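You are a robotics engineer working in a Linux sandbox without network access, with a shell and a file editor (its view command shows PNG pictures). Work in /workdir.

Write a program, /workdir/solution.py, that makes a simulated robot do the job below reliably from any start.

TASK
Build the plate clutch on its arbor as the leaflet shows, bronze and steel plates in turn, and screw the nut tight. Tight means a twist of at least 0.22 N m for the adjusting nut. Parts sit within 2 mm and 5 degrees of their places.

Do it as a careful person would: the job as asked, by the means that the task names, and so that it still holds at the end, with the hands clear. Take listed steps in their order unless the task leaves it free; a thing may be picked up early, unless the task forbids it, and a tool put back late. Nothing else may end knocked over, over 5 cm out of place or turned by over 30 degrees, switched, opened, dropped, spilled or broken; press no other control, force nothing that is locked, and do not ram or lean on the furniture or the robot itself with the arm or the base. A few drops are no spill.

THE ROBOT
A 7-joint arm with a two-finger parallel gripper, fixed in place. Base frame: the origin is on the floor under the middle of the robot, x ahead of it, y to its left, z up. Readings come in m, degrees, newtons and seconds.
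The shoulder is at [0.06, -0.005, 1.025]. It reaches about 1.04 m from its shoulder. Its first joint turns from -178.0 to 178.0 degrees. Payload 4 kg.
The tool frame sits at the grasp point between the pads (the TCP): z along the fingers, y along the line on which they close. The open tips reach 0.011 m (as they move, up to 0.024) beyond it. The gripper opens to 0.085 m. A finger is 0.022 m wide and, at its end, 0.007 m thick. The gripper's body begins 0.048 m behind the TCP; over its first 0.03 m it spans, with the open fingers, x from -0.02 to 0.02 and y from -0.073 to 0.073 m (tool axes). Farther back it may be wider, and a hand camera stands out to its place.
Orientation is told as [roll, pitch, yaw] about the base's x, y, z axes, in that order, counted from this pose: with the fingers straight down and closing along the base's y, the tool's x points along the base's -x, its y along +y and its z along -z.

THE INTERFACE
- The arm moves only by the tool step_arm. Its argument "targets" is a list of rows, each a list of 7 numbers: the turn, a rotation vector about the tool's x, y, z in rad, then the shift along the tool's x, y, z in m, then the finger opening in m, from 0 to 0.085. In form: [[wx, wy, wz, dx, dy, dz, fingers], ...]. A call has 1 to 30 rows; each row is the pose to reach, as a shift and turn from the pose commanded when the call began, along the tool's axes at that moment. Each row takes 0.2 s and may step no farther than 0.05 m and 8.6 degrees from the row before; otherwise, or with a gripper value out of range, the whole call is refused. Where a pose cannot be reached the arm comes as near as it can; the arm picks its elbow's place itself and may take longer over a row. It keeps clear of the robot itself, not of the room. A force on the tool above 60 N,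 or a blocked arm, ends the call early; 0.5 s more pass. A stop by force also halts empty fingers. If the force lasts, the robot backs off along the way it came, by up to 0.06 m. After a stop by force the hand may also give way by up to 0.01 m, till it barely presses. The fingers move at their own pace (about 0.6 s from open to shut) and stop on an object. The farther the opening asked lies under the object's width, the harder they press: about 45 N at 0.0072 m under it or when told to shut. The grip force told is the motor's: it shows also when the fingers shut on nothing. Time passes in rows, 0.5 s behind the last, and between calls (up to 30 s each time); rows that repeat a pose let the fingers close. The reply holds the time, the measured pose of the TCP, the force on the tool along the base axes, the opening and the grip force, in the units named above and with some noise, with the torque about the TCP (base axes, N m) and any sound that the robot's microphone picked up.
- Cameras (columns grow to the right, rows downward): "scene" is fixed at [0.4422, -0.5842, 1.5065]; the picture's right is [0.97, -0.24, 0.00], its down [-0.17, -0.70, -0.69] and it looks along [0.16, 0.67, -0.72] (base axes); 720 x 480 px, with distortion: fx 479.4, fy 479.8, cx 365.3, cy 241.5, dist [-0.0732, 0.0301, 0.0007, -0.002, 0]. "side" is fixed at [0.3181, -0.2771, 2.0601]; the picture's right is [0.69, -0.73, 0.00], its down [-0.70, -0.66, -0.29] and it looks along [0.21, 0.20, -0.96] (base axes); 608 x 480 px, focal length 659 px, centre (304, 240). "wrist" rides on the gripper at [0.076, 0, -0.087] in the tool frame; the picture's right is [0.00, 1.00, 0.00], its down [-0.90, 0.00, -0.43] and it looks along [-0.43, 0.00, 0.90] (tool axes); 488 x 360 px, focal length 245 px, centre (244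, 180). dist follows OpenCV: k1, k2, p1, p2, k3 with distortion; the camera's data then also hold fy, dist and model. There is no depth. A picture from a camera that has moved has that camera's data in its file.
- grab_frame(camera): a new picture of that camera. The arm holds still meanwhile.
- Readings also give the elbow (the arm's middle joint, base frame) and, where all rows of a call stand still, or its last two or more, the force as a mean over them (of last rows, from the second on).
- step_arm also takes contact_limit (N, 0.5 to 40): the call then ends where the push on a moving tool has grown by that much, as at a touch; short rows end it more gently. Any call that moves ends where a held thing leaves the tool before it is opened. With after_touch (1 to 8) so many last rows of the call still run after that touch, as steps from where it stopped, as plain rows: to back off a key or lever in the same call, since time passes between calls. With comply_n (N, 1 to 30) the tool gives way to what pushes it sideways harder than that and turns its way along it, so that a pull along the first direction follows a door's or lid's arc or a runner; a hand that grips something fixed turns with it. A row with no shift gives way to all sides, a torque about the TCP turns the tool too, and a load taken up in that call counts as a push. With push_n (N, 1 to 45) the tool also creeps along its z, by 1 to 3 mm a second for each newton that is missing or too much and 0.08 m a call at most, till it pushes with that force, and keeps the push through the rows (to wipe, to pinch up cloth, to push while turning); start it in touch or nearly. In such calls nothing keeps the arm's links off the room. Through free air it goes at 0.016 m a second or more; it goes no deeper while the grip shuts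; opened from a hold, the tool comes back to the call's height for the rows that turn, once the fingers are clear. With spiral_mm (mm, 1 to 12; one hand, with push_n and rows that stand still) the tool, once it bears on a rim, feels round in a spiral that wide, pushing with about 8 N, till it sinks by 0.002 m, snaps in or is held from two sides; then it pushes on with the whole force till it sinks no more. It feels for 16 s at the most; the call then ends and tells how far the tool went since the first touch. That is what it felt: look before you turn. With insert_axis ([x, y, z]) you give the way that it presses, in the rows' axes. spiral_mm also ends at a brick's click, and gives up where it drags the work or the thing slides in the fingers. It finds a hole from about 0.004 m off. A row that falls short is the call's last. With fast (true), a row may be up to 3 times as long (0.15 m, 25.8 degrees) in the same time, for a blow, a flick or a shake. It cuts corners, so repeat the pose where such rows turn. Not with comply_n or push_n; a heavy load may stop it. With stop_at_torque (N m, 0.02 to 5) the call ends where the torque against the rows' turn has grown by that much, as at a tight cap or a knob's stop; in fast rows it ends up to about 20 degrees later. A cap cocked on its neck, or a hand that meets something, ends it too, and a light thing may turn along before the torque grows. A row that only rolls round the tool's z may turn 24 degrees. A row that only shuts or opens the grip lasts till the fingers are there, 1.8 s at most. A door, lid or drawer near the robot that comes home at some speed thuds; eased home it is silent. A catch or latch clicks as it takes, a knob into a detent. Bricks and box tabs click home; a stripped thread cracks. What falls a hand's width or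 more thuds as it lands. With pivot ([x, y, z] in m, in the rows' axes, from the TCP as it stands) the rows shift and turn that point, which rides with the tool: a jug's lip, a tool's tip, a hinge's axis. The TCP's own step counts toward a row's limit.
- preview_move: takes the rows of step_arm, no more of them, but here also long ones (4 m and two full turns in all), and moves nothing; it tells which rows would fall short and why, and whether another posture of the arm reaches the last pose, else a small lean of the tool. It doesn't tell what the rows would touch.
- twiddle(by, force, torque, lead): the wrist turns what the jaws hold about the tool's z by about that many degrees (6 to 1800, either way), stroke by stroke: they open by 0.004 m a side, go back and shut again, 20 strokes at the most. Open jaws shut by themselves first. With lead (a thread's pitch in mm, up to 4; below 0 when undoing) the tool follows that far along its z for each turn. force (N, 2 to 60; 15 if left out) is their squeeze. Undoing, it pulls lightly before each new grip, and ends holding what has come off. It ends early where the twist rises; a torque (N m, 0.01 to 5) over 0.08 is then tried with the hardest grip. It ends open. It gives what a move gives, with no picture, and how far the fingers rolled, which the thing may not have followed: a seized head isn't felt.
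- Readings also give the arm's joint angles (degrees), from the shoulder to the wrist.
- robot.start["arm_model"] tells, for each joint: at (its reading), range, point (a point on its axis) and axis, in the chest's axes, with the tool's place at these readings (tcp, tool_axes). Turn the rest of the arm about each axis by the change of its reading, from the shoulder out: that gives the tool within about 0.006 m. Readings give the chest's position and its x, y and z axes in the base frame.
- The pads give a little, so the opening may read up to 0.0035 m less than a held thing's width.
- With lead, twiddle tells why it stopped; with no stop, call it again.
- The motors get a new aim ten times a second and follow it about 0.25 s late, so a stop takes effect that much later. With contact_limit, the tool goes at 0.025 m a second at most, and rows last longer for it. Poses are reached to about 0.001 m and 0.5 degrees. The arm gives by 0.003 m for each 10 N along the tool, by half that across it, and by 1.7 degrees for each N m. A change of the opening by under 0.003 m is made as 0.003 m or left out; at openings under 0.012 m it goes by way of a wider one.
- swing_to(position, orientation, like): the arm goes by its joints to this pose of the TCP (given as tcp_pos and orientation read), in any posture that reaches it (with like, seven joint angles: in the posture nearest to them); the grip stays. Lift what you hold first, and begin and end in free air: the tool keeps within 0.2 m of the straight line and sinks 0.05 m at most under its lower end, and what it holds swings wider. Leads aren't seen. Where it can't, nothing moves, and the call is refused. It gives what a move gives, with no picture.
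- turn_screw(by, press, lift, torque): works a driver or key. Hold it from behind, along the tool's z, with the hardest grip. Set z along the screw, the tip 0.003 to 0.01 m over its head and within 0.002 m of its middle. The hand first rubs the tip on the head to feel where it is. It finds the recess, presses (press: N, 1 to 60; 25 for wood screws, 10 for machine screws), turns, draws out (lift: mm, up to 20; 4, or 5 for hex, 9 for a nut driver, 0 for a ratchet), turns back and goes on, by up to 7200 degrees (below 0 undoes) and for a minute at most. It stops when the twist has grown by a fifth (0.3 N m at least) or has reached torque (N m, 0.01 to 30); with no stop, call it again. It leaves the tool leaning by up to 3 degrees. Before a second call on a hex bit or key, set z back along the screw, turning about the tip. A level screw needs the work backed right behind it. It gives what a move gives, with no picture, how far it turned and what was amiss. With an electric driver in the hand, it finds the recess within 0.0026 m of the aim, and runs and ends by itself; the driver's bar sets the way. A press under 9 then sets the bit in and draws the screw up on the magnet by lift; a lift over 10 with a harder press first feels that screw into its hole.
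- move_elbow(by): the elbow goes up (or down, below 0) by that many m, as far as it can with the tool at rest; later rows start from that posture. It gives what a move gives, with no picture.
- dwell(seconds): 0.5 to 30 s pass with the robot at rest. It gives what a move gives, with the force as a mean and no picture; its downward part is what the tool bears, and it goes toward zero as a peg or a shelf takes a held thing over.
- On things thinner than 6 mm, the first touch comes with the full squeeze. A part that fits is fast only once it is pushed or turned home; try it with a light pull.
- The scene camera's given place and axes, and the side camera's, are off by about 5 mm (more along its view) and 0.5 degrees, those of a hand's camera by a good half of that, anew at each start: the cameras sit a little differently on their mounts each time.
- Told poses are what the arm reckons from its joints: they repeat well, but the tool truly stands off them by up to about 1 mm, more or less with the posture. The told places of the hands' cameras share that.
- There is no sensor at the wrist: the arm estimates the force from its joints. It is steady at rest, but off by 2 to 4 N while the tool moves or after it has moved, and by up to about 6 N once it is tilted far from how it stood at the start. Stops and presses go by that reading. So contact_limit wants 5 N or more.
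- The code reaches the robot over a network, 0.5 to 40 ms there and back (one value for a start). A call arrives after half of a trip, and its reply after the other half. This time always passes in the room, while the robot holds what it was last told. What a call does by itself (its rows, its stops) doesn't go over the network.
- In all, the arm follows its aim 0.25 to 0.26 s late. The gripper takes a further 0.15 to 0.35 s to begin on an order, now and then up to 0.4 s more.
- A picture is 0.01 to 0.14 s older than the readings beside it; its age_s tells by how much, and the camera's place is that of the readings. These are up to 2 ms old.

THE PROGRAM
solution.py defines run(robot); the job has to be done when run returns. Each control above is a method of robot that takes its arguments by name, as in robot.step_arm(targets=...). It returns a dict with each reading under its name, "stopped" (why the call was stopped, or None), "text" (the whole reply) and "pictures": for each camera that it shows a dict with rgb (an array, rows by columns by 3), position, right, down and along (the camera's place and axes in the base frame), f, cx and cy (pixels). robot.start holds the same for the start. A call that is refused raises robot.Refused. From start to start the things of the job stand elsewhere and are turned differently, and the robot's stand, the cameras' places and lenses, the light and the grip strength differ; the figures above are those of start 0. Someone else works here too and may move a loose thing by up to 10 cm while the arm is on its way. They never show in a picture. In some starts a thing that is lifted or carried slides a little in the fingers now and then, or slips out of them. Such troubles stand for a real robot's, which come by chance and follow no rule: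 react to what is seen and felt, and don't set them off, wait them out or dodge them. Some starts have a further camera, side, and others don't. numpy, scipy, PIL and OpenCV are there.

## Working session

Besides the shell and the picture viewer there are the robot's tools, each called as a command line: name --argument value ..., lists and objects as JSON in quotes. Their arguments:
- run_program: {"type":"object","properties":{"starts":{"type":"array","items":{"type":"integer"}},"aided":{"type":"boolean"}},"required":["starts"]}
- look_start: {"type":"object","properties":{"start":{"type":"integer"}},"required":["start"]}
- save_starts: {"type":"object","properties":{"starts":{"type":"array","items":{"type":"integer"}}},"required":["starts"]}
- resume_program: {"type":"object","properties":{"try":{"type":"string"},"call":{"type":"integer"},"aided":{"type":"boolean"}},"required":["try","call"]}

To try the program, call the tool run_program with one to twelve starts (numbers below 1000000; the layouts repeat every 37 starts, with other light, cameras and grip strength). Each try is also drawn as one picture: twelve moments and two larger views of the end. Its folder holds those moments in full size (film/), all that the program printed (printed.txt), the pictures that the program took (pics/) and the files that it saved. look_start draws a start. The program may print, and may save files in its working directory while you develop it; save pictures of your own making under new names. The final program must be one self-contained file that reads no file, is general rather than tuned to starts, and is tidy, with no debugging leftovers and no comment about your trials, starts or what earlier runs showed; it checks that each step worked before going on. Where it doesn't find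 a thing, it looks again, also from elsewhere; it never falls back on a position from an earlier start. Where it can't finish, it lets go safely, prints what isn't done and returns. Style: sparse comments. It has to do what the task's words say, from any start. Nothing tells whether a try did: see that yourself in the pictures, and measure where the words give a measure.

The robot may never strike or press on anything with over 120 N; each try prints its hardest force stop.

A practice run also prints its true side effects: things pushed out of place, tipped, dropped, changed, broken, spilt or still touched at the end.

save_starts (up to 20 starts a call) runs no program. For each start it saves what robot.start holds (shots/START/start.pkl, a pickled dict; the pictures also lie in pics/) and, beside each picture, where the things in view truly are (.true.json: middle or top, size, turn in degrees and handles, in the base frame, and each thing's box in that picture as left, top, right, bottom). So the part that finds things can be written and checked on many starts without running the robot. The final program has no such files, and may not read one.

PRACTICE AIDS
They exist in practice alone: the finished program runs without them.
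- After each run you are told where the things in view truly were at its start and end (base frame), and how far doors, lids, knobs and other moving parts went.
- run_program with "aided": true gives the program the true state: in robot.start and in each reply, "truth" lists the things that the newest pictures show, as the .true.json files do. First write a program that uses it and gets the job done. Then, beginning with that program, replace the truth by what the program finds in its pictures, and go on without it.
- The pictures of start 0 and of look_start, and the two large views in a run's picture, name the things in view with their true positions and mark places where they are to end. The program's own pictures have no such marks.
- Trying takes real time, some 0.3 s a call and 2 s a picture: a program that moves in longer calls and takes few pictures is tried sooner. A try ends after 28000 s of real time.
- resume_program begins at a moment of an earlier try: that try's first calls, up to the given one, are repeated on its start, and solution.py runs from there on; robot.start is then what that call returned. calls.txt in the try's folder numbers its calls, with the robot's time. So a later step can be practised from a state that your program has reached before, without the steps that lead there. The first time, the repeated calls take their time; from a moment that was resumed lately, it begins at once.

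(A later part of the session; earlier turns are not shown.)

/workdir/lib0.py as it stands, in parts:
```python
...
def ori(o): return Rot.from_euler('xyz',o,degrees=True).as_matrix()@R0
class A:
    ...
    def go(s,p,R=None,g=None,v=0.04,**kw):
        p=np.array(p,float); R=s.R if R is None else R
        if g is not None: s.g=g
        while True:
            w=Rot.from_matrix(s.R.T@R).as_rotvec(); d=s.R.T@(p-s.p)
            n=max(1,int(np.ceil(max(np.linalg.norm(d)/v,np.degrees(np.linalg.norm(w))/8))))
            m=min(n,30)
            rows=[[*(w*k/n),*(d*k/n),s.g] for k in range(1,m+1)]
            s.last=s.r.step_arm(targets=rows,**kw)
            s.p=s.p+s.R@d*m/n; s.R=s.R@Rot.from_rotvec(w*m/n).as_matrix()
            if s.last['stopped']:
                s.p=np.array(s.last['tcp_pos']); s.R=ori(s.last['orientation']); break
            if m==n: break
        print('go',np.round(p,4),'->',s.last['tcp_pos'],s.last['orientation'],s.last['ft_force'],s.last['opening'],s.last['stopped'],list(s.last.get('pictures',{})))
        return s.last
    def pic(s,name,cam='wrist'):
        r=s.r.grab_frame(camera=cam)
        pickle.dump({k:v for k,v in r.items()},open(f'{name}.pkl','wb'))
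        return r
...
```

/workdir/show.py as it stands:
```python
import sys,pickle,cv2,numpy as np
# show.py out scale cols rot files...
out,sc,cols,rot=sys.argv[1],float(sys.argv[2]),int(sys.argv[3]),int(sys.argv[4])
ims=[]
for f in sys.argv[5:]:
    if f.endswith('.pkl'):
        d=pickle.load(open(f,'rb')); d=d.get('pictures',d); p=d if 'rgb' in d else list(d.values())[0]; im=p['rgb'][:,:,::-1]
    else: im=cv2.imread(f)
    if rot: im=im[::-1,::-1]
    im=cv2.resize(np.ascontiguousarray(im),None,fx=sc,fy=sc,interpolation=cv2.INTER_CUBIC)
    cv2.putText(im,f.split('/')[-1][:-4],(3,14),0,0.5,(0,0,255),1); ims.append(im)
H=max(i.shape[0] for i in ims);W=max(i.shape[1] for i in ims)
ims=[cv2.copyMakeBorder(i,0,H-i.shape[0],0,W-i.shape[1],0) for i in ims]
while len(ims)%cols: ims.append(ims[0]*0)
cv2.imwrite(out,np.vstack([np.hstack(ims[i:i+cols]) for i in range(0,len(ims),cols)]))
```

View /workdir/v/a.png

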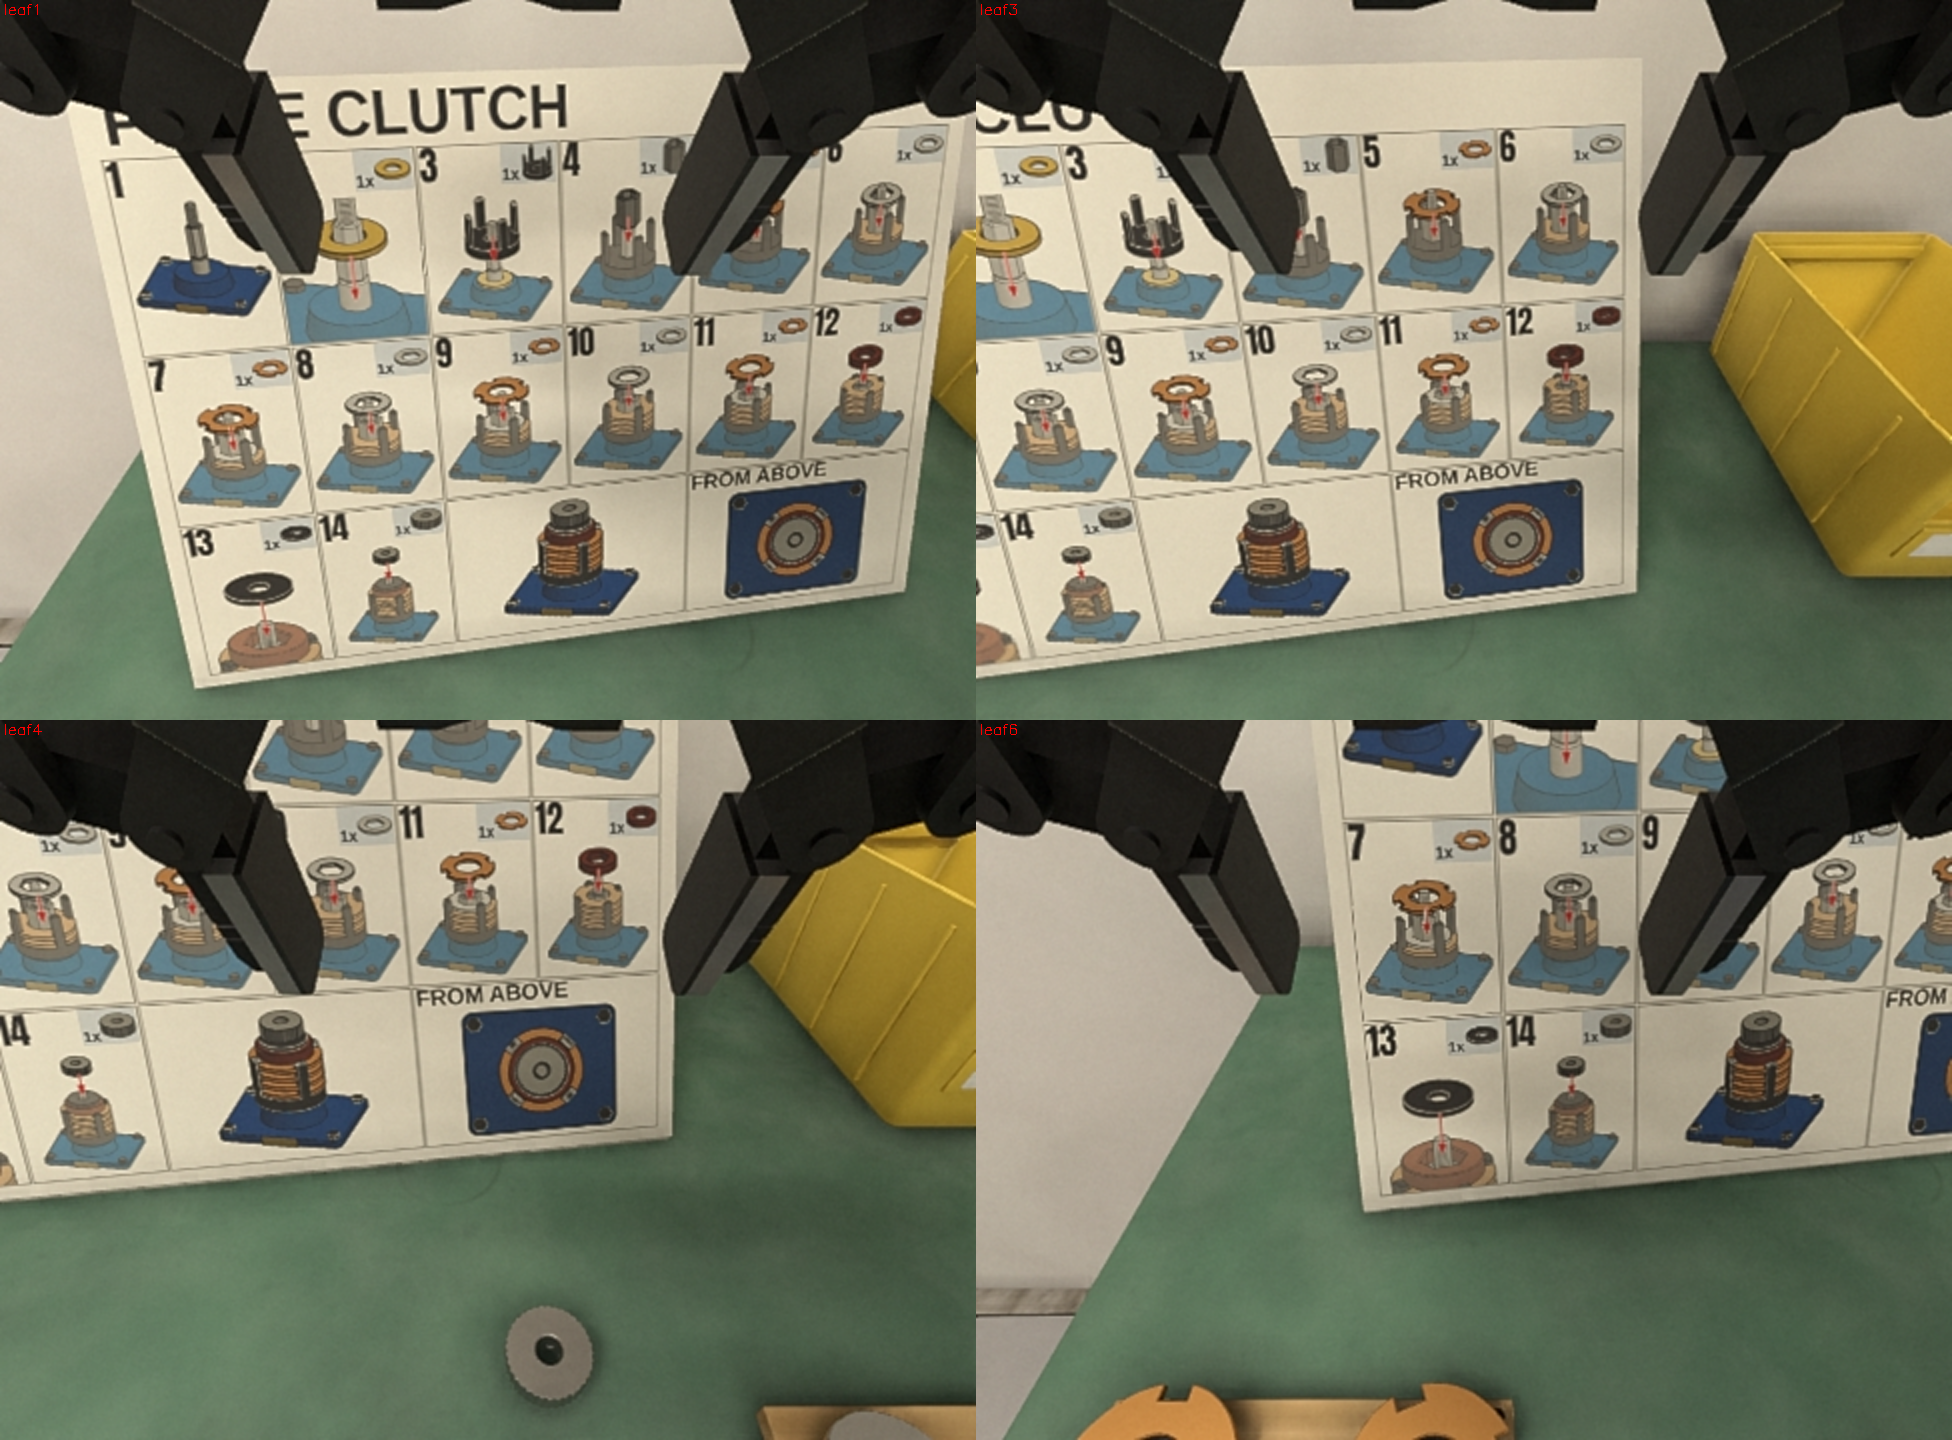

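```bash
cd /workdir; python3 - <<'E'
s=open('lib0.py').read()
s=s.replace("if s.last['stopped']:","if s.last['stopped'] or np.linalg.norm(s.p-s.last['tcp_pos'])>0.006:\n                print('!!',s.last['text'])")
open('lib0.py','w').write(s)
E
cat lib0.py > solution.py; cat >> solution.py <<'E'
def run(robot):
    a=A(robot)
    a.go([0.6,0.02,1.0])
    r=robot.swing_to(position=[0.6,0.02,1.0],orientation=[0,0,90]); print(r['text'])
    a.p=np.array(r['tcp_pos']); a.R=ori(r['orientation'])
    a.go([0.66,0.02,0.95],ori([0,0,90]))
    for i,yaw in enumerate([90,135,180,225,270]):
        a.go([0.66,0.02,0.86],ori([0,0,yaw])); a.pic(f'arb{i}'); print(a.last['text'])
    a.go([0.66,0.02,0.86],ori([0,0,180]))
    a.go([0.66,0.02,0.86],ori([0,0,90]))
    a.go([0.66,0.02,0.84],ori([0,-35,90])); a.pic('arb5')
    a.go([0.66,0.03,0.85],ori([0,-55,90])); a.pic('arb6')
    a.go([0.66,0.02,0.9],ori([0,0,90]))
    for n,p in [('drum',[0.525,0.022,0.80]),('hub',[0.53,0.122,0.785]),('washer',[0.538,0.28,0.78]),('bronze',[0.63,0.208,0.78]),('steel',[0.63,-0.19,0.78]),('collar',[0.72,-0.275,0.78]),('press',[0.558,-0.076,0.77]),('nut',[0.765,-0.084,0.77])]:
        a.go([p[0],p[1],0.9],ori([0,0,90]))
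        a.go(p); a.pic(n)
        a.go(np.array(p)+[0,0,0.01],ori([0,-25,90])); a.pic(n+'2')
        a.go([p[0],p[1],0.9],ori([0,0,90]))
    a.go([0.76,-0.08,0.9],ori([0,0,10]))
    a.go([0.83,-0.09,0.87],ori([0,-30,7])); a.pic('leaf1')
    a.go([0.83,-0.0,0.87],ori([0,-30,7])); a.pic('leaf2')
E
```

```text
(no output)
```

run_program --starts '[0]' --aided true

```text
start 0: the program ran to its end; ended at 91 s after 73 calls; force stops 0; side effects: none; picture: runs/005_start0/film.png
truly, at the start (base frame, m): clutch washer middle [0.538, 0.28, 0.761], turned -90.0 degrees; clutch drum middle [0.525, 0.022, 0.762], turned -113.0 degrees; clutch hub middle [0.53, 0.122, 0.756], turned -15.0 degrees; bronze clutch plate middle [0.63, 0.3, 0.761], turned -90.0 degrees; steel clutch plate middle [0.63, -0.19, 0.761], turned -73.0 degrees; bronze clutch plate middle [0.63, 0.208, 0.761], turned -68.0 degrees; steel clutch plate middle [0.63, -0.275, 0.761], turned -39.0 degrees; bronze clutch plate middle [0.722, 0.3, 0.761], turned -46.0 degrees; steel clutch plate middle [0.72, -0.19, 0.761], turned -5.0 degrees; bronze clutch plate middle [0.722, 0.208, 0.761], turned -24.0 degrees; pressure plate middle [0.558, -0.076, 0.745], turned -16.0 degrees; thrust collar middle [0.72, -0.275, 0.761], turned -90.0 degrees; adjusting nut middle [0.765, -0.084, 0.747], turned -64.0 degrees
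truly, at the end (base frame, m): clutch washer middle [0.538, 0.28, 0.761], turned -90.0 degrees; clutch drum middle [0.525, 0.022, 0.762], turned -113.0 degrees; clutch hub middle [0.53, 0.122, 0.756], turned -15.0 degrees; bronze clutch plate middle [0.63, 0.3, 0.761], turned -90.0 degrees; steel clutch plate middle [0.63, -0.19, 0.761], turned -73.0 degrees; bronze clutch plate middle [0.63, 0.208, 0.761], turned -68.0 degrees; steel clutch plate middle [0.63, -0.275, 0.761], turned -39.0 degrees; bronze clutch plate middle [0.722, 0.3, 0.761], turned -46.0 degrees; steel clutch plate middle [0.72, -0.19, 0.761], turned -5.0 degrees; bronze clutch plate middle [0.722, 0.208, 0.761], turned -24.0 degrees; pressure plate middle [0.558, -0.076, 0.745], turned -16.0 degrees; thrust collar middle [0.72, -0.275, 0.761], turned -90.0 degrees; adjusting nut middle [0.765, -0.084, 0.747], turned -64.0 degrees; clutch leaflet middle [0.955, 0.052, 0.873], turned -83.0 degrees; parts bin middle [1.01, -0.375, 0.802], turned -90.0 degrees
.6305, -0.1899, 0.8999] [0.0, -0.1, 90.1] [0.1, 1.8, -0.7] 0.0852 None []
go [ 0.63 -0.19  0.78] -> [0.6312, -0.1907, 0.7801] [0.0, 0.1, 90.0] [1.1, 1.2, 2.1] 0.0852 None []
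go [ 0.63 -0.19  0.79] -> [0.6305, -0.1903, 0.7898] [0.2, -24.9, 90.1] [1.7, 1.1, 1.0] 0.0852 None []
go [ 0.63 -0.19  0.9 ] -> [0.6301, -0.1907, 0.9006] [-0.3, 0.1, 89.7] [1.3, 1.1, 1.2] 0.0852 None []
go [ 0.72  -0.275  0.9  ] -> [0.7189, -0.2752, 0.8997] [-0.3, 0.4, 89.8] [0.5, 1.0, 1.3] 0.0852 None []
go [ 0.72  -0.275  0.78 ] -> [0.7206, -0.2761, 0.781] [0.1, 0.2, 89.9] [1.0, 1.7, 1.7] 0.0852 None []
!! clock: 68.0
tcp_pos: [0.7184, -0.2749, 0.7834]
orientation: [-0.3, -9.1, 90.0]
ft_force: [1.7, 1.0, 0.5]
moment: [-0.19, 0.14, -0.03]
opening: 0.0852
gripper_force: 0.0
joint angles: [-25.5, 83.6, 38.1, 2.4, -46.3, 98.3, -64.0]
elbow: [0.4349, -0.186, 1.0679]
out of reach, approached as far as the arm can: row 2 (row 2: joint 4 at its end (1 is at the shoulder); short by 0.002 m and 3.0 degrees)
joints allow a turn about the tool's z of: [110.0, -230.0]
chest position: [0.0, -0.0, 1.0248]
chest axes: [[1.0, 0.0, 0.0], [0.0, 1.0, 0.0], [0.0, 0.0, 1.0]]
go [ 0.72  -0.275  0.79 ] -> [0.7184, -0.2749, 0.7834] [-0.3, -9.1, 90.0] [1.7, 1.0, 0.5] 0.0852 None []
go [ 0.72  -0.275  0.9  ] -> [0.7192, -0.274, 0.8998] [-0.4, 0.0, 90.0] [0.6, 0.2, 1.1] 0.0852 None []
go [ 0.558 -0.076  0.9  ] -> [0.5581, -0.076, 0.9001] [-0.1, 0.0, 90.0] [0.9, 0.4, 2.1] 0.0852 None []
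go [ 0.558 -0.076  0.77 ] -> [0.5577, -0.0767, 0.7697] [0.0, -0.1, 90.0] [0.8, -1.4, 1.4] 0.0852 None []
go [ 0.558 -0.076  0.78 ] -> [0.5583, -0.0754, 0.7807] [-0.1, -24.9, 90.2] [0.1, 0.9, 0.3] 0.0852 None []
go [ 0.558 -0.076  0.9  ] -> [0.5579, -0.0759, 0.9001] [-0.2, -0.2, 90.1] [0.9, -0.4, 1.0] 0.0852 None []
go [ 0.765 -0.084  0.9  ] -> [0.7659, -0.0844, 0.9011] [-0.2, -0.1, 90.1] [-0.1, -0.2, 1.8] 0.0852 None []
go [ 0.765 -0.084  0.77 ] -> [0.7661, -0.084, 0.7713] [-0.1, -0.2, 90.2] [-1.2, 0.1, 0.9] 0.0852 None []
go [ 0.765 -0.084  0.78 ] -> [0.7652, -0.0832, 0.7815] [-0.4, -24.7, 90.1] [0.3, 2.0, 1.7] 0.0852 None []
go [ 0.765 -0.084  0.9  ] -> [0.7655, -0.0838, 0.8999] [-0.1, 0.2, 89.9] [0.3, 0.7, 1.8] 0.0852 None []
go [ 0.76 -0.08  0.9 ] -> [0.7606, -0.0804, 0.8994] [-0.2, -0.1, 10.0] [0.7, 0.0, 0.0] 0.0852 None []
go [ 0.83 -0.09  0.87] -> [0.8302, -0.0904, 0.8711] [0.0, -29.9, 6.8] [0.1, 0.1, 1.2] 0.0852 None []
go [ 0.83 -0.    0.87] -> [0.8299, -0.0005, 0.8705] [-0.2, -29.9, 6.8] [-0.6, 0.0, 0.7] 0.0852 None []
```

```bash
cd /workdir; R=runs/005_start0; python3 show.py v/a.png 2 2 1 $R/arb{0,2,5,6}.pkl;python3 show.py v/b.png 2 2 1 $R/{drum,drum2,hub,hub2}.pkl; python3 show.py v/c.png 1.4 3 1 $R/{washer,bronze,steel,collar,press,nut,washer2,press2,nut2}.pkl; grep -E "joint|go|allow" $R/printed.txt | head -40
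```

```text
go [0.6  0.02 1.  ] -> [0.6001, 0.0209, 1.0009] [0.0, -0.1, 0.0] [2.6, -0.3, 2.3] 0.0852 None []
joint angles: [23.0, 36.9, 40.5, 69.6, -23.3, 81.5, -75.0]
go [0.66 0.02 0.95] -> [0.6608, 0.0192, 0.9496] [0.2, 0.0, 90.1] [-0.3, 0.3, 0.9] 0.0852 None []
go [0.66 0.02 0.86] -> [0.6601, 0.0199, 0.859] [0.0, -0.1, 90.0] [1.2, -0.2, 1.8] 0.0852 None []
joint angles: [18.9, 52.1, 37.0, 67.5, -30.5, 69.8, -72.5]
joints allow a turn about the tool's z of: [120.0, -290.0]
go [0.66 0.02 0.86] -> [0.6603, 0.0196, 0.8596] [0.1, 0.0, 135.1] [0.8, 0.0, 0.5] 0.0852 None []
joint angles: [14.9, 50.4, 27.7, 67.1, -22.7, 67.8, -32.2]
joints allow a turn about the tool's z of: [160.0, -250.0]
go [0.66 0.02 0.86] -> [0.6605, 0.02, 0.8599] [0.3, 0.0, -179.9] [0.9, 0.1, 3.1] 0.0852 None []
joint angles: [9.9, 49.1, 16.6, 66.8, -13.3, 65.9, 6.8]
joints allow a turn about the tool's z of: [210.0, -200.0]
go [0.66 0.02 0.86] -> [0.6606, 0.0198, 0.8601] [0.0, -0.2, -134.9] [0.6, 1.2, 1.4] 0.0852 None []
joint angles: [4.3, 48.8, 5.1, 66.2, -4.1, 65.4, 45.9]
joints allow a turn about the tool's z of: [250.0, -160.0]
go [0.66 0.02 0.86] -> [0.6607, 0.0197, 0.86] [0.2, -0.3, -89.8] [1.0, 0.3, -0.5] 0.0852 None []
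joint angles: [-0.4, 48.8, -4.8, 66.4, 4.4, 64.7, 85.5]
joints allow a turn about the tool's z of: [300.0, -110.0]
go [0.66 0.02 0.86] -> [0.6604, 0.0201, 0.8599] [0.0, 0.1, 179.7] [1.4, 0.4, 3.4] 0.0852 None []
go [0.66 0.02 0.86] -> [0.6601, 0.0195, 0.8596] [-0.1, 0.1, 89.9] [0.7, 2.3, 2.2] 0.0852 None []
go [0.66 0.02 0.84] -> [0.66, 0.0194, 0.8391] [-0.1, -34.8, 90.2] [1.2, 1.8, 2.1] 0.0852 None []
go [0.66 0.03 0.85] -> [0.6605, 0.0299, 0.8494] [0.1, -55.0, 90.2] [1.4, 2.2, 1.0] 0.0852 None []
go [0.66 0.02 0.9 ] -> [0.6609, 0.02, 0.9002] [-0.1, 0.0, 89.9] [1.5, 1.5, 2.1] 0.0852 None []
go [0.525 0.022 0.9  ] -> [0.5253, 0.0217, 0.9] [-0.3, 0.0, 89.9] [1.0, 0.6, 1.2] 0.0852 None []
go [0.525 0.022 0.8  ] -> [0.5255, 0.0211, 0.7991] [0.1, 0.0, 89.9] [1.5, 1.0, 1.4] 0.0852 None []
go [0.525 0.022 0.81 ] -> [0.5256, 0.0222, 0.8091] [0.0, -24.7, 90.1] [-0.9, 0.9, -0.1] 0.0852 None []
go [0.525 0.022 0.9  ] -> [0.525, 0.0214, 0.8998] [0.0, 0.0, 90.2] [-0.5, -0.1, 0.0] 0.0852 None []
go [0.53  0.122 0.9  ] -> [0.5305, 0.1217, 0.8993] [0.0, 0.2, 90.0] [0.4, 1.1, 2.7] 0.0852 None []
go [0.53  0.122 0.785] -> [0.5301, 0.1212, 0.7838] [0.1, 0.0, 90.1] [1.7, 0.6, -1.2] 0.0852 None []
go [0.53  0.122 0.795] -> [0.5301, 0.1222, 0.7944] [0.0, -24.8, 90.2] [1.3, 1.4, 1.0] 0.0852 None []
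go [0.53  0.122 0.9  ] -> [0.5309, 0.1223, 0.8993] [0.0, 0.1, 89.7] [2.9, 1.1, 1.5] 0.0852 None []
go [0.538 0.28  0.9  ] -> [0.5383, 0.28, 0.8993] [0.1, 0.4, 90.1] [0.6, -0.5, 1.0] 0.0852 None []
go [0.538 0.28  0.78 ] -> [0.5394, 0.28, 0.7799] [0.1, 0.1, 90.1] [0.2, -0.4, 2.1] 0.0852 None []
go [0.538 0.28  0.79 ] -> [0.5384, 0.2795, 0.7892] [0.0, -24.7, 90.3] [1.5, 1.0, -0.9] 0.0852 None []
go [0.538 0.28  0.9  ] -> [0.5388, 0.2792, 0.8991] [-0.3, 0.1, 89.8] [1.7, 0.6, 0.2] 0.0852 None []
go [0.63  0.208 0.9  ] -> [0.6308, 0.2072, 0.8988] [0.1, 0.1, 90.0] [0.1, 0.3, 0.7] 0.0852 None []
go [0.63  0.208 0.78 ] -> [0.6305, 0.2078, 0.7794] [0.1, 0.1, 89.9] [1.0, -1.3, 0.7] 0.0852 None []
go [0.63  0.208 0.79 ] -> [0.6307, 0.2071, 0.7891] [-0.1, -25.0, 89.8] [1.1, 0.7, 0.0] 0.0852 None []
go [0.63  0.208 0.9  ] -> [0.6306, 0.2071, 0.8986] [0.0, 0.2, 90.0] [0.5, 1.0, -0.1] 0.0852 None []
go [ 0.63 -0.19  0.9 ] -> [0.6305, -0.1899, 0.8999] [0.0, -0.1, 90.1] [0.1, 1.8, -0.7] 0.0852 None []
```

View /workdir/v/a.png

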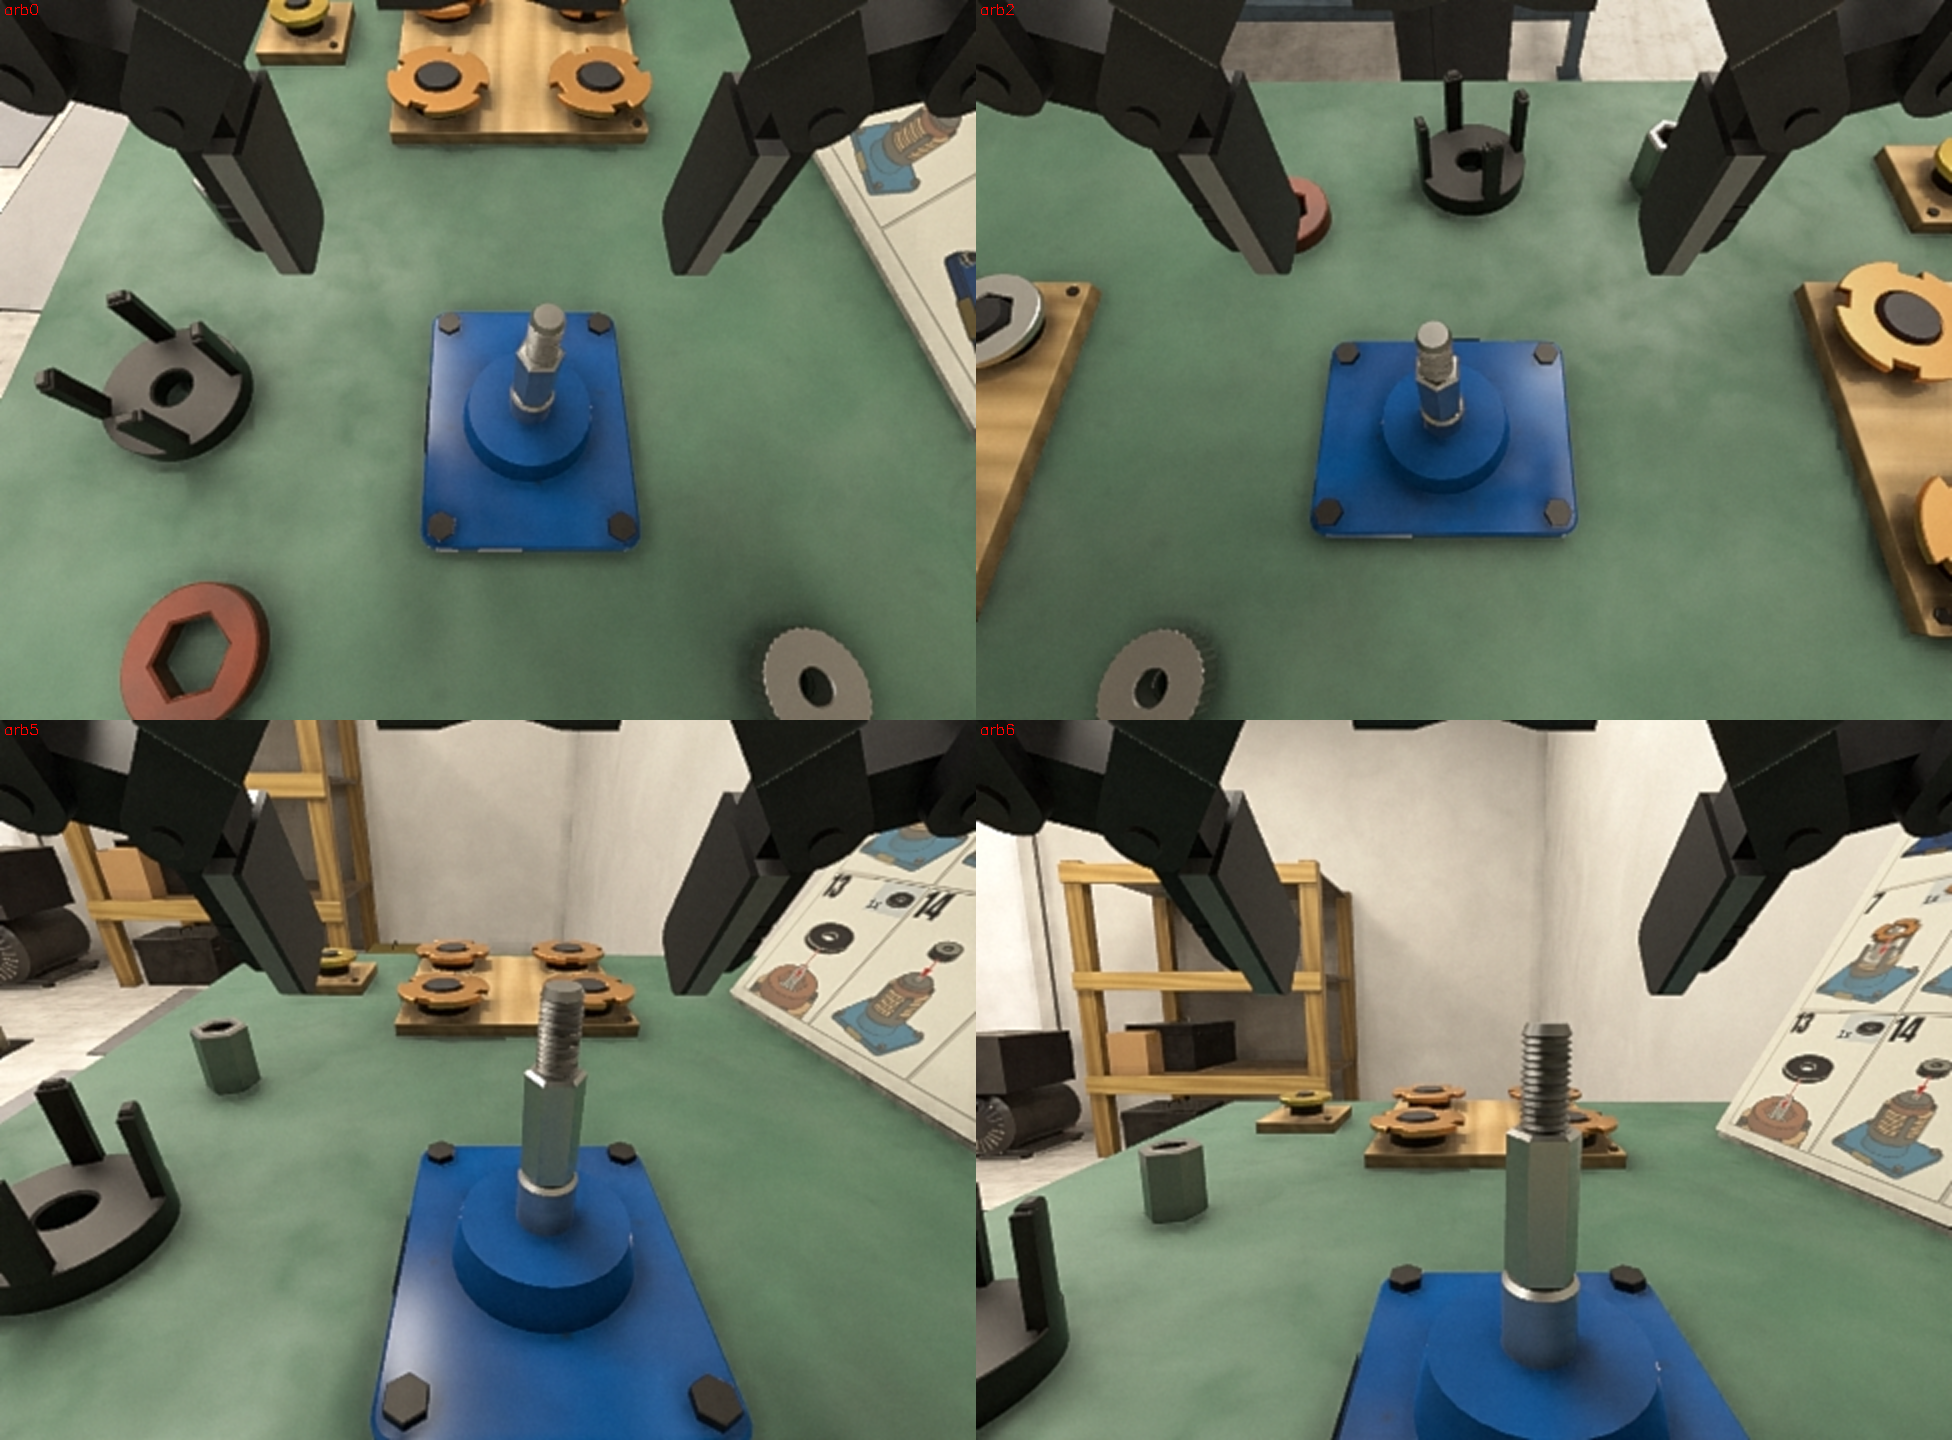

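View /workdir/v/b.png

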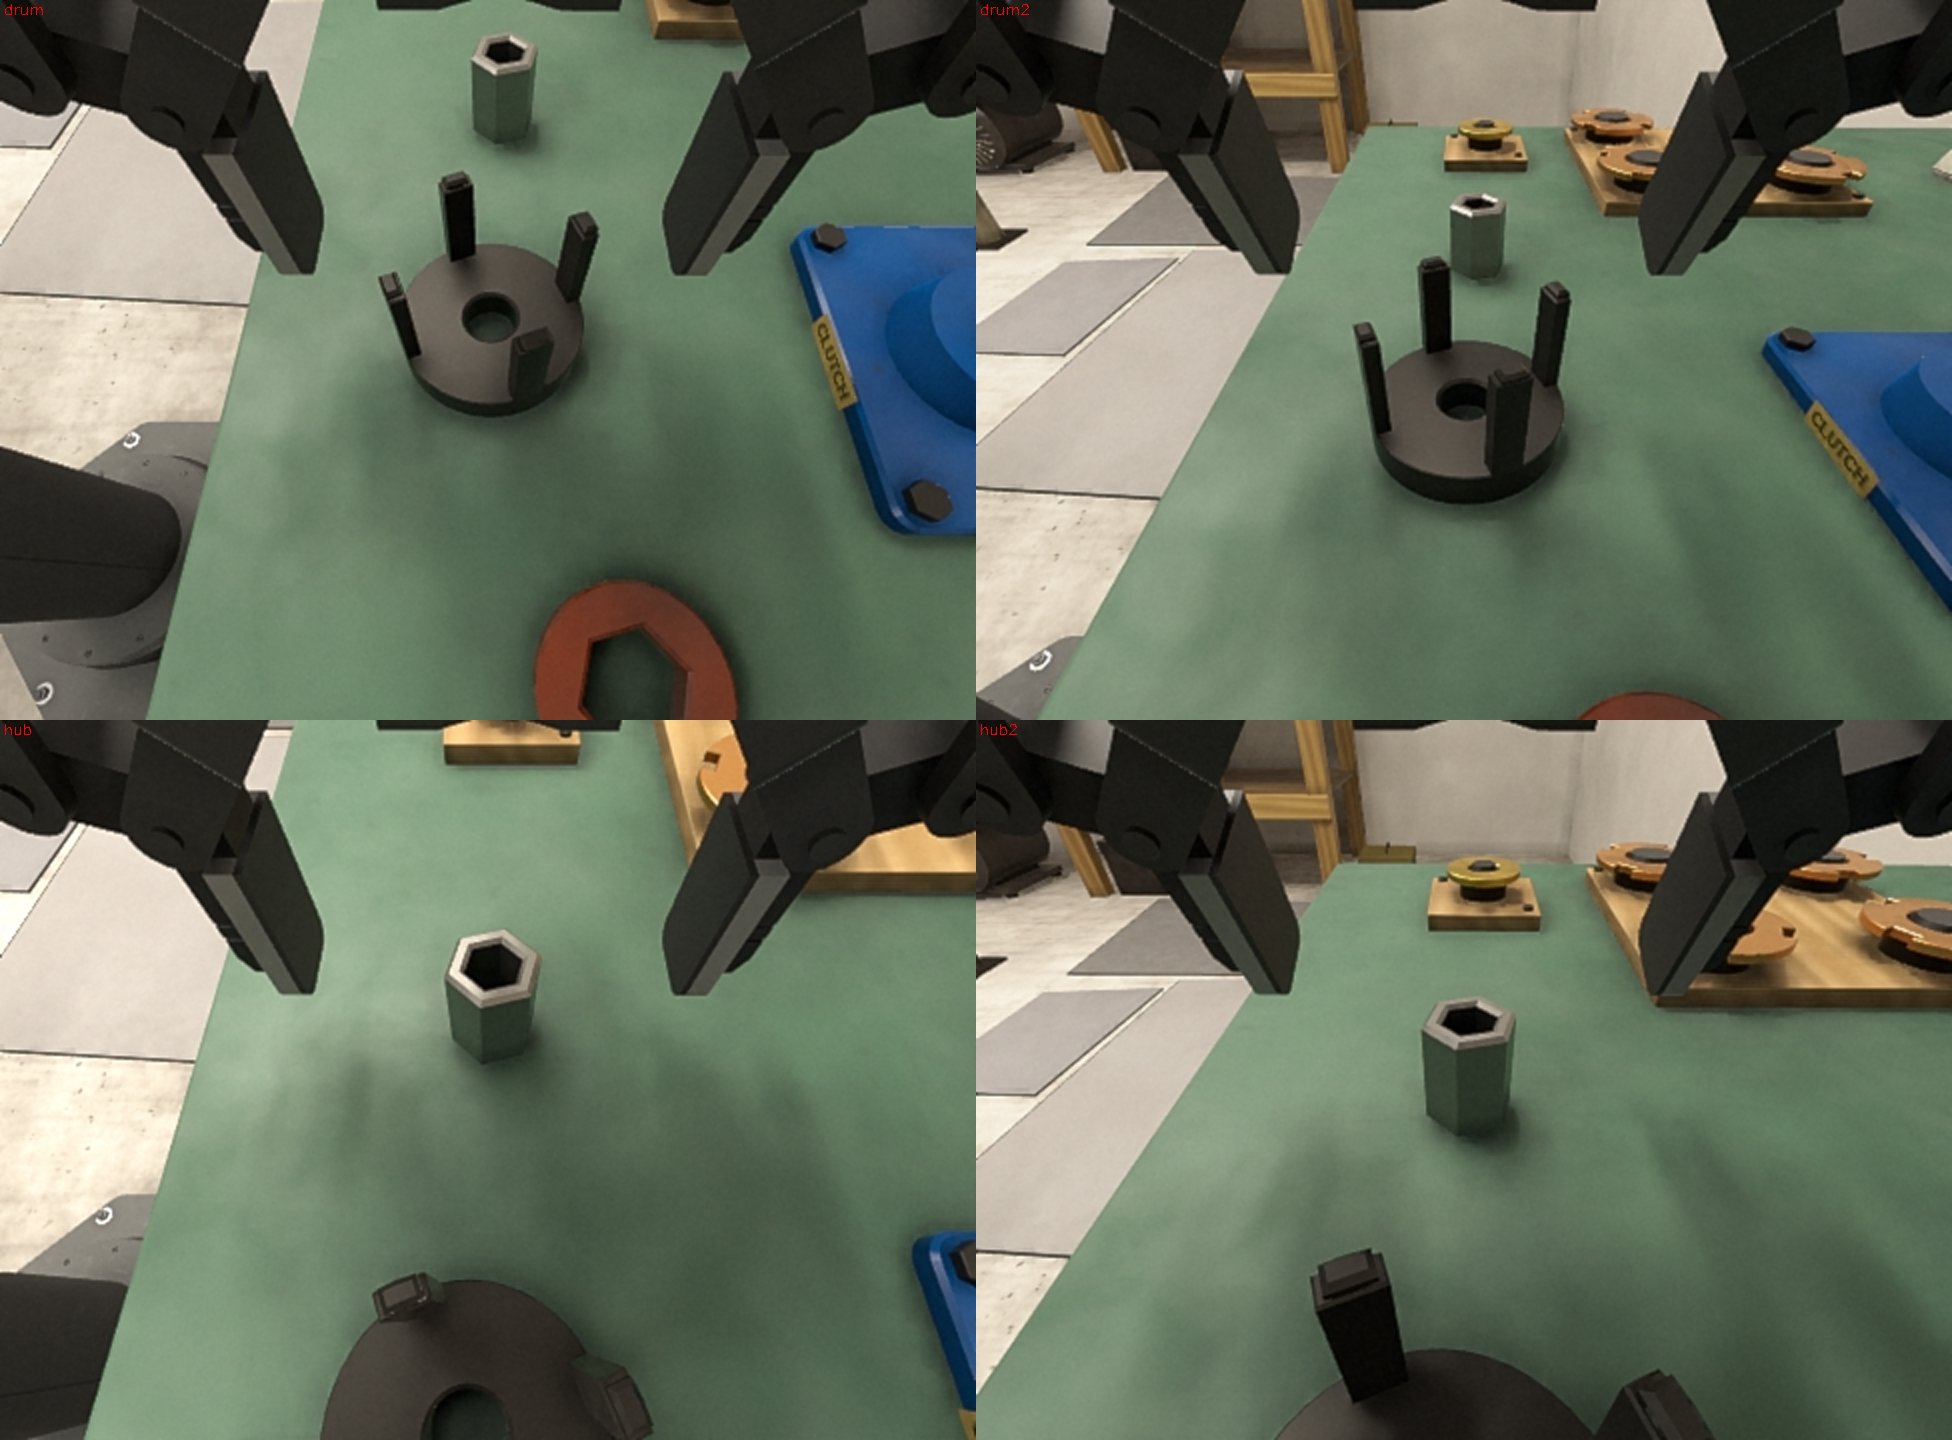

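View /workdir/v/c.png

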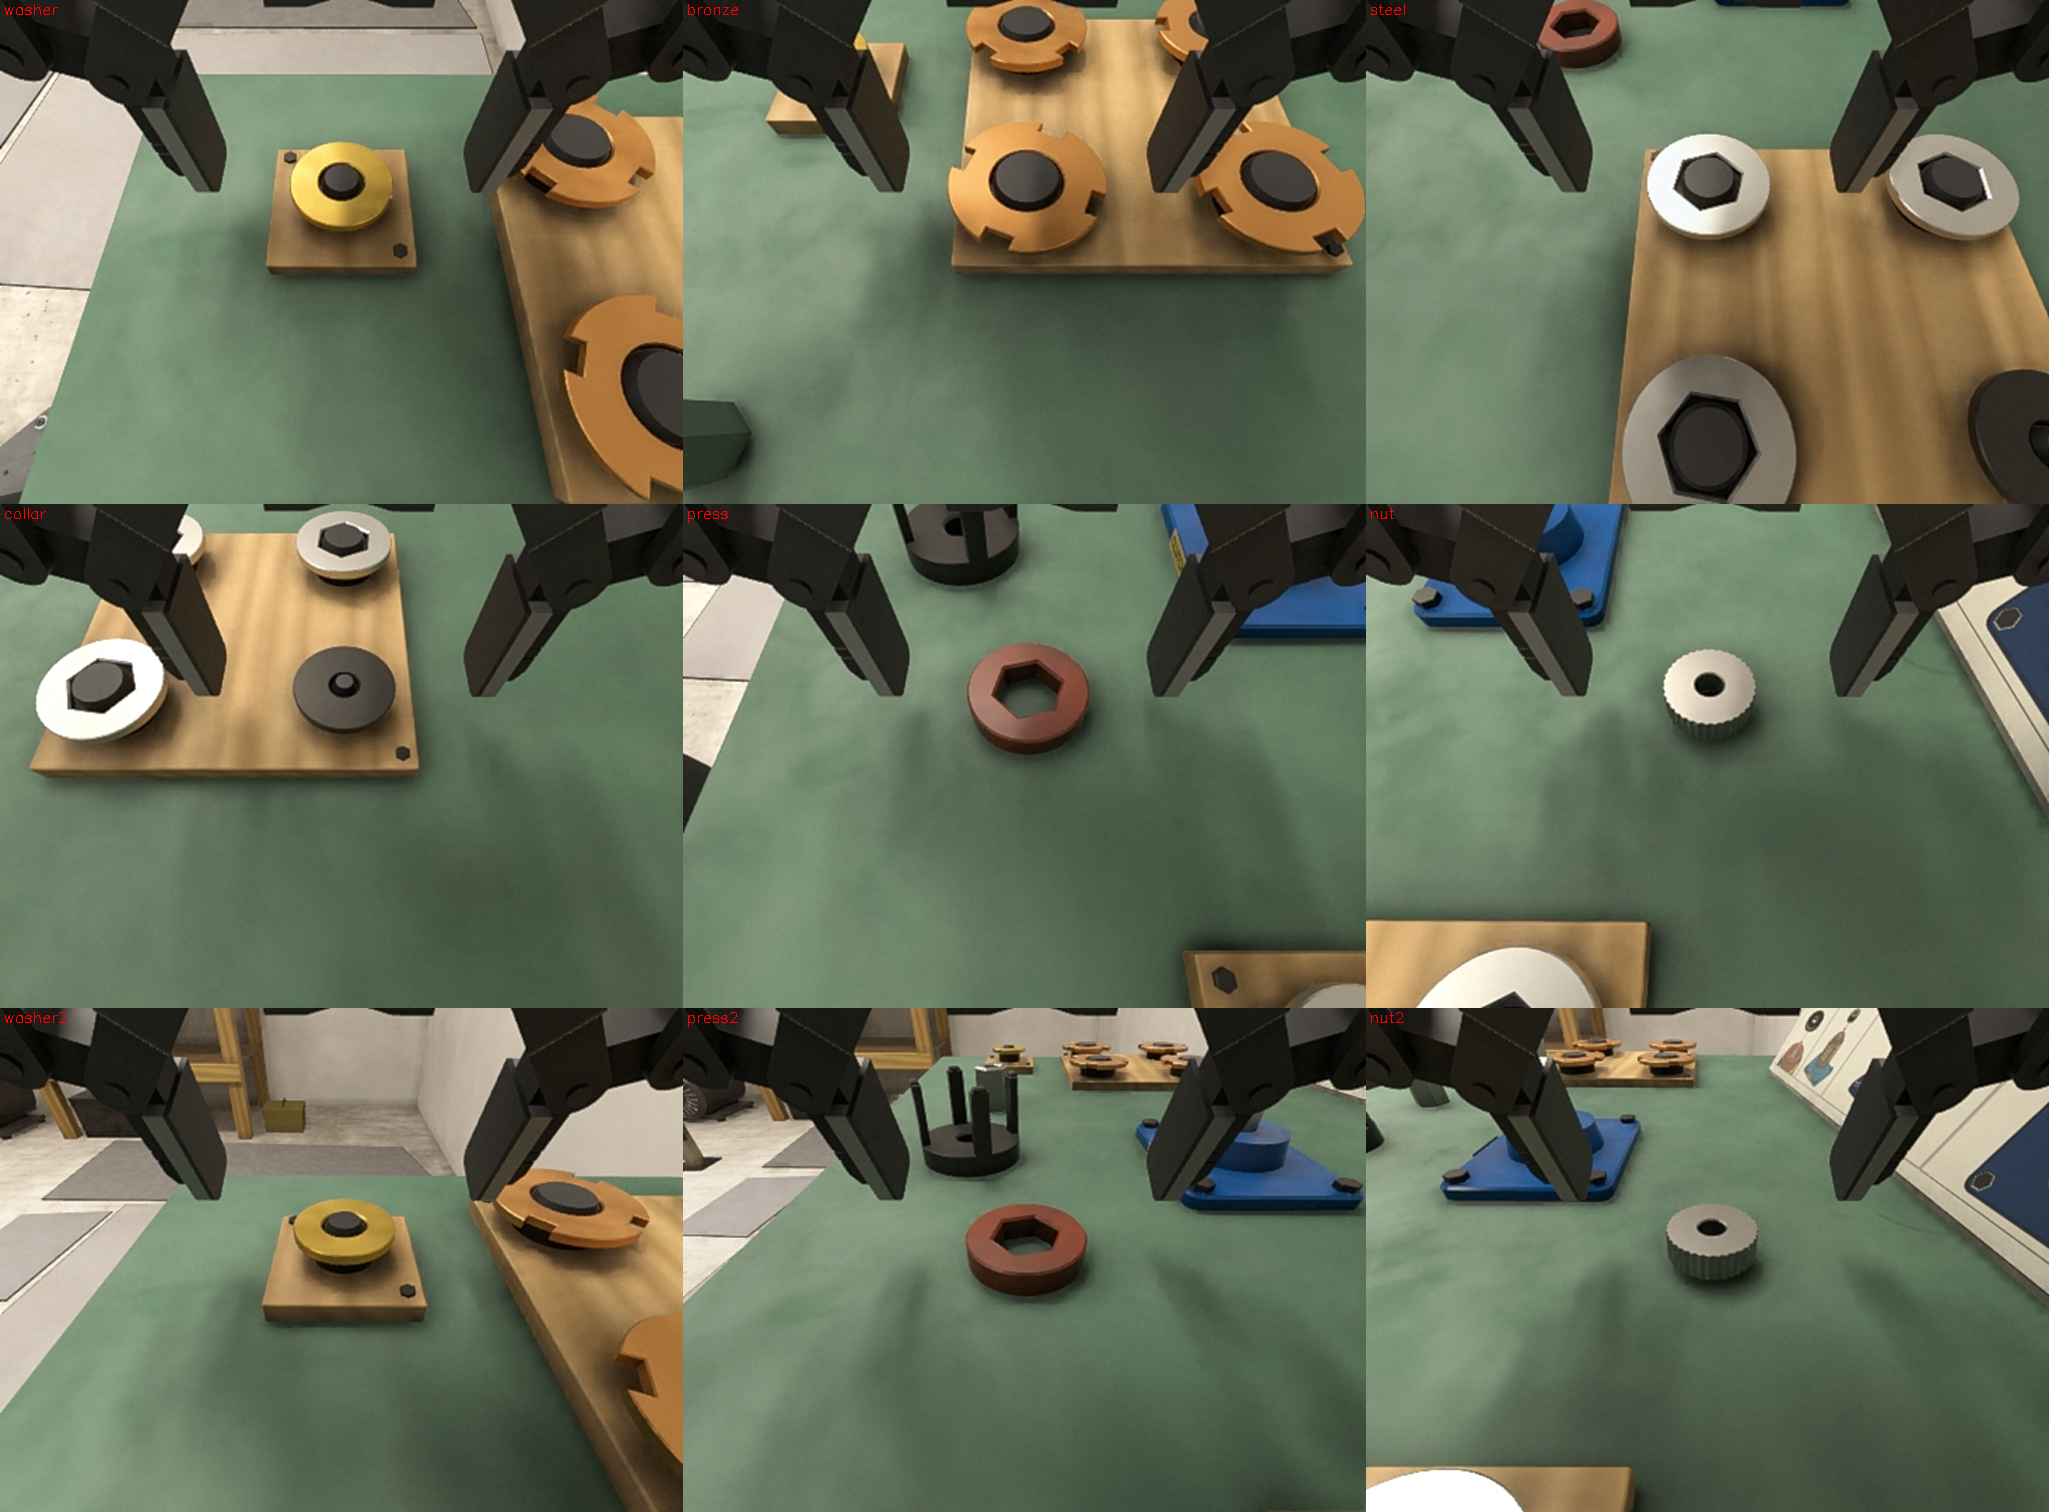

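```bash
cd /workdir; cat > geo.py <<'E'
import numpy as np,pickle,cv2
from scipy.spatial.transform import Rotation as Rot
from scipy.optimize import least_squares
from scipy.ndimage import map_coordinates
def load(f):
    d=pickle.load(open(f,'rb')); d=d.get('pictures',d); return d if 'rgb' in d else list(d.values())[0]
def pose(p,cal):
    R=np.array([p['right'],p['down'],p['along']]).T
    R=Rot.from_matrix(R).as_matrix()
    return R@Rot.from_rotvec(cal[3:6]).as_matrix(), p['position']+R@cal[:3]
def proj(p,cal,P):
    R,c=pose(p,cal); q=(np.asarray(P)-c)@R
    return q[...,:2]/q[...,2:]*p['f']+[p['cx']-.5,p['cy']-.5]
def back(p,cal,uv,z):
    R,c=pose(p,cal); uv=np.asarray(uv,float); d=np.concatenate([(uv-[p['cx']-.5,p['cy']-.5])/p['f'],np.ones(uv.shape[:-1]+(1,))],-1)@R.T
    return c+d*((z-c[2])/d[...,2:])
def plane(p,cal,o,ex,ey,w,h,res):
    xs=(np.arange(w)-w/2)*res; ys=(h/2-np.arange(h))*res
    P=np.array(o)+xs[None,:,None]*np.array(ex)+ys[:,None,None]*np.array(ey)
    uv=proj(p,cal,P).astype(np.float32)
    return cv2.remap(np.ascontiguousarray(p['rgb'][:,:,::-1]),uv[...,0],uv[...,1],cv2.INTER_CUBIC)
def grid(im,res,step=0.005):
    im=im.copy(); h,w=im.shape[:2]; n=step/res
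    for k in range(-40,41):
        x=int(round(w/2+k*n)); y=int(round(h/2-k*n))
        if 0<=x<w: im[::4,x]=(255,255,0); cv2.putText(im,str(int(round(k*step*1000))),(x+2,h-4),0,0.35,(0,255,255),1)
        if 0<=y<h: im[y,::4]=(255,255,0); cv2.putText(im,str(int(round(k*step*1000))),(2,y-2),0,0.35,(0,255,255),1)
    return im
E
cat > cal0.py <<'E'
from geo import *
R='runs/005_start0/'
P=[load(R+f'arb{i}.pkl') for i in range(5)]
cal=np.zeros(6)
# bolts by dark blob
def blob(p,uv,r=9):
    g=p['rgb'].astype(float); 
    u,v=np.round(uv).astype(int)
    for _ in range(3):
        w=g[v-r:v+r+1,u-r:u+r+1]; b=w[...,2]-w[...,0]; gr=w[...,1]-w[...,0]
        m=np.clip(1-(np.maximum(b,gr*2)-5)/40,0,1)*(w.sum(-1)<330)
        yy,xx=np.mgrid[-r:r+1,-r:r+1]; m=m*(np.hypot(xx,yy)<=r)
        c=np.array([u+(m*xx).sum()/m.sum(),v+(m*yy).sum()/m.sum()]); u,v=np.round(c).astype(int)
    return c
B=[back(P[0],cal,[487.5-x/2,359.5-y/2],0.751) for x,y in [(449,323),(600,323),(441,526),(622,526)]]
print(np.round(B,4))
B=np.array(B)
for it in range(3):
    obs=[[blob(p,proj(p,cal,b)) for b in B] for p in P]
    def res(x):
        return np.concatenate([(proj(p,x[:6],x[6:].reshape(4,3))-o).ravel() for p,o in zip(P,obs)]+[x[:3]/0.003*.2,x[3:6]/0.005*.2])
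    s=least_squares(res,np.r_[cal,B.ravel()],x_scale=1e-3); cal=s.x[:6]; B=s.x[6:].reshape(4,3)
    print(np.round(cal*1000,2),np.round(B,4),np.std(s.fun))
print(B.mean(0))
E
python3 cal0.py
```

```text
[[ 0.6413  0.0555  0.751 ]
 [ 0.7103  0.0555  0.751 ]
 [ 0.6415 -0.033   0.751 ]
 [ 0.71   -0.0329  0.751 ]]
[ 0.78 -0.83 -2.26 -5.13  1.55  1.14] [[ 0.6409  0.054   0.7525]
 [ 0.7092  0.0542  0.7537]
 [ 0.6404 -0.0339  0.7522]
 [ 0.7092 -0.0343  0.7545]] 0.6007038284777964
[ 0.78 -0.9  -2.26 -5.53  1.61  1.21] [[ 0.6409  0.054   0.7526]
 [ 0.7092  0.0541  0.7537]
 [ 0.6404 -0.0339  0.7522]
 [ 0.7092 -0.0343  0.7544]] 0.5992500818508819
[ 0.78 -0.9  -2.26 -5.53  1.61  1.21] [[ 0.6409  0.054   0.7526]
 [ 0.7092  0.0541  0.7537]
 [ 0.6404 -0.0339  0.7522]
 [ 0.7092 -0.0343  0.7544]] 0.5992500809356768
[0.67492838 0.00998355 0.75324385]
```

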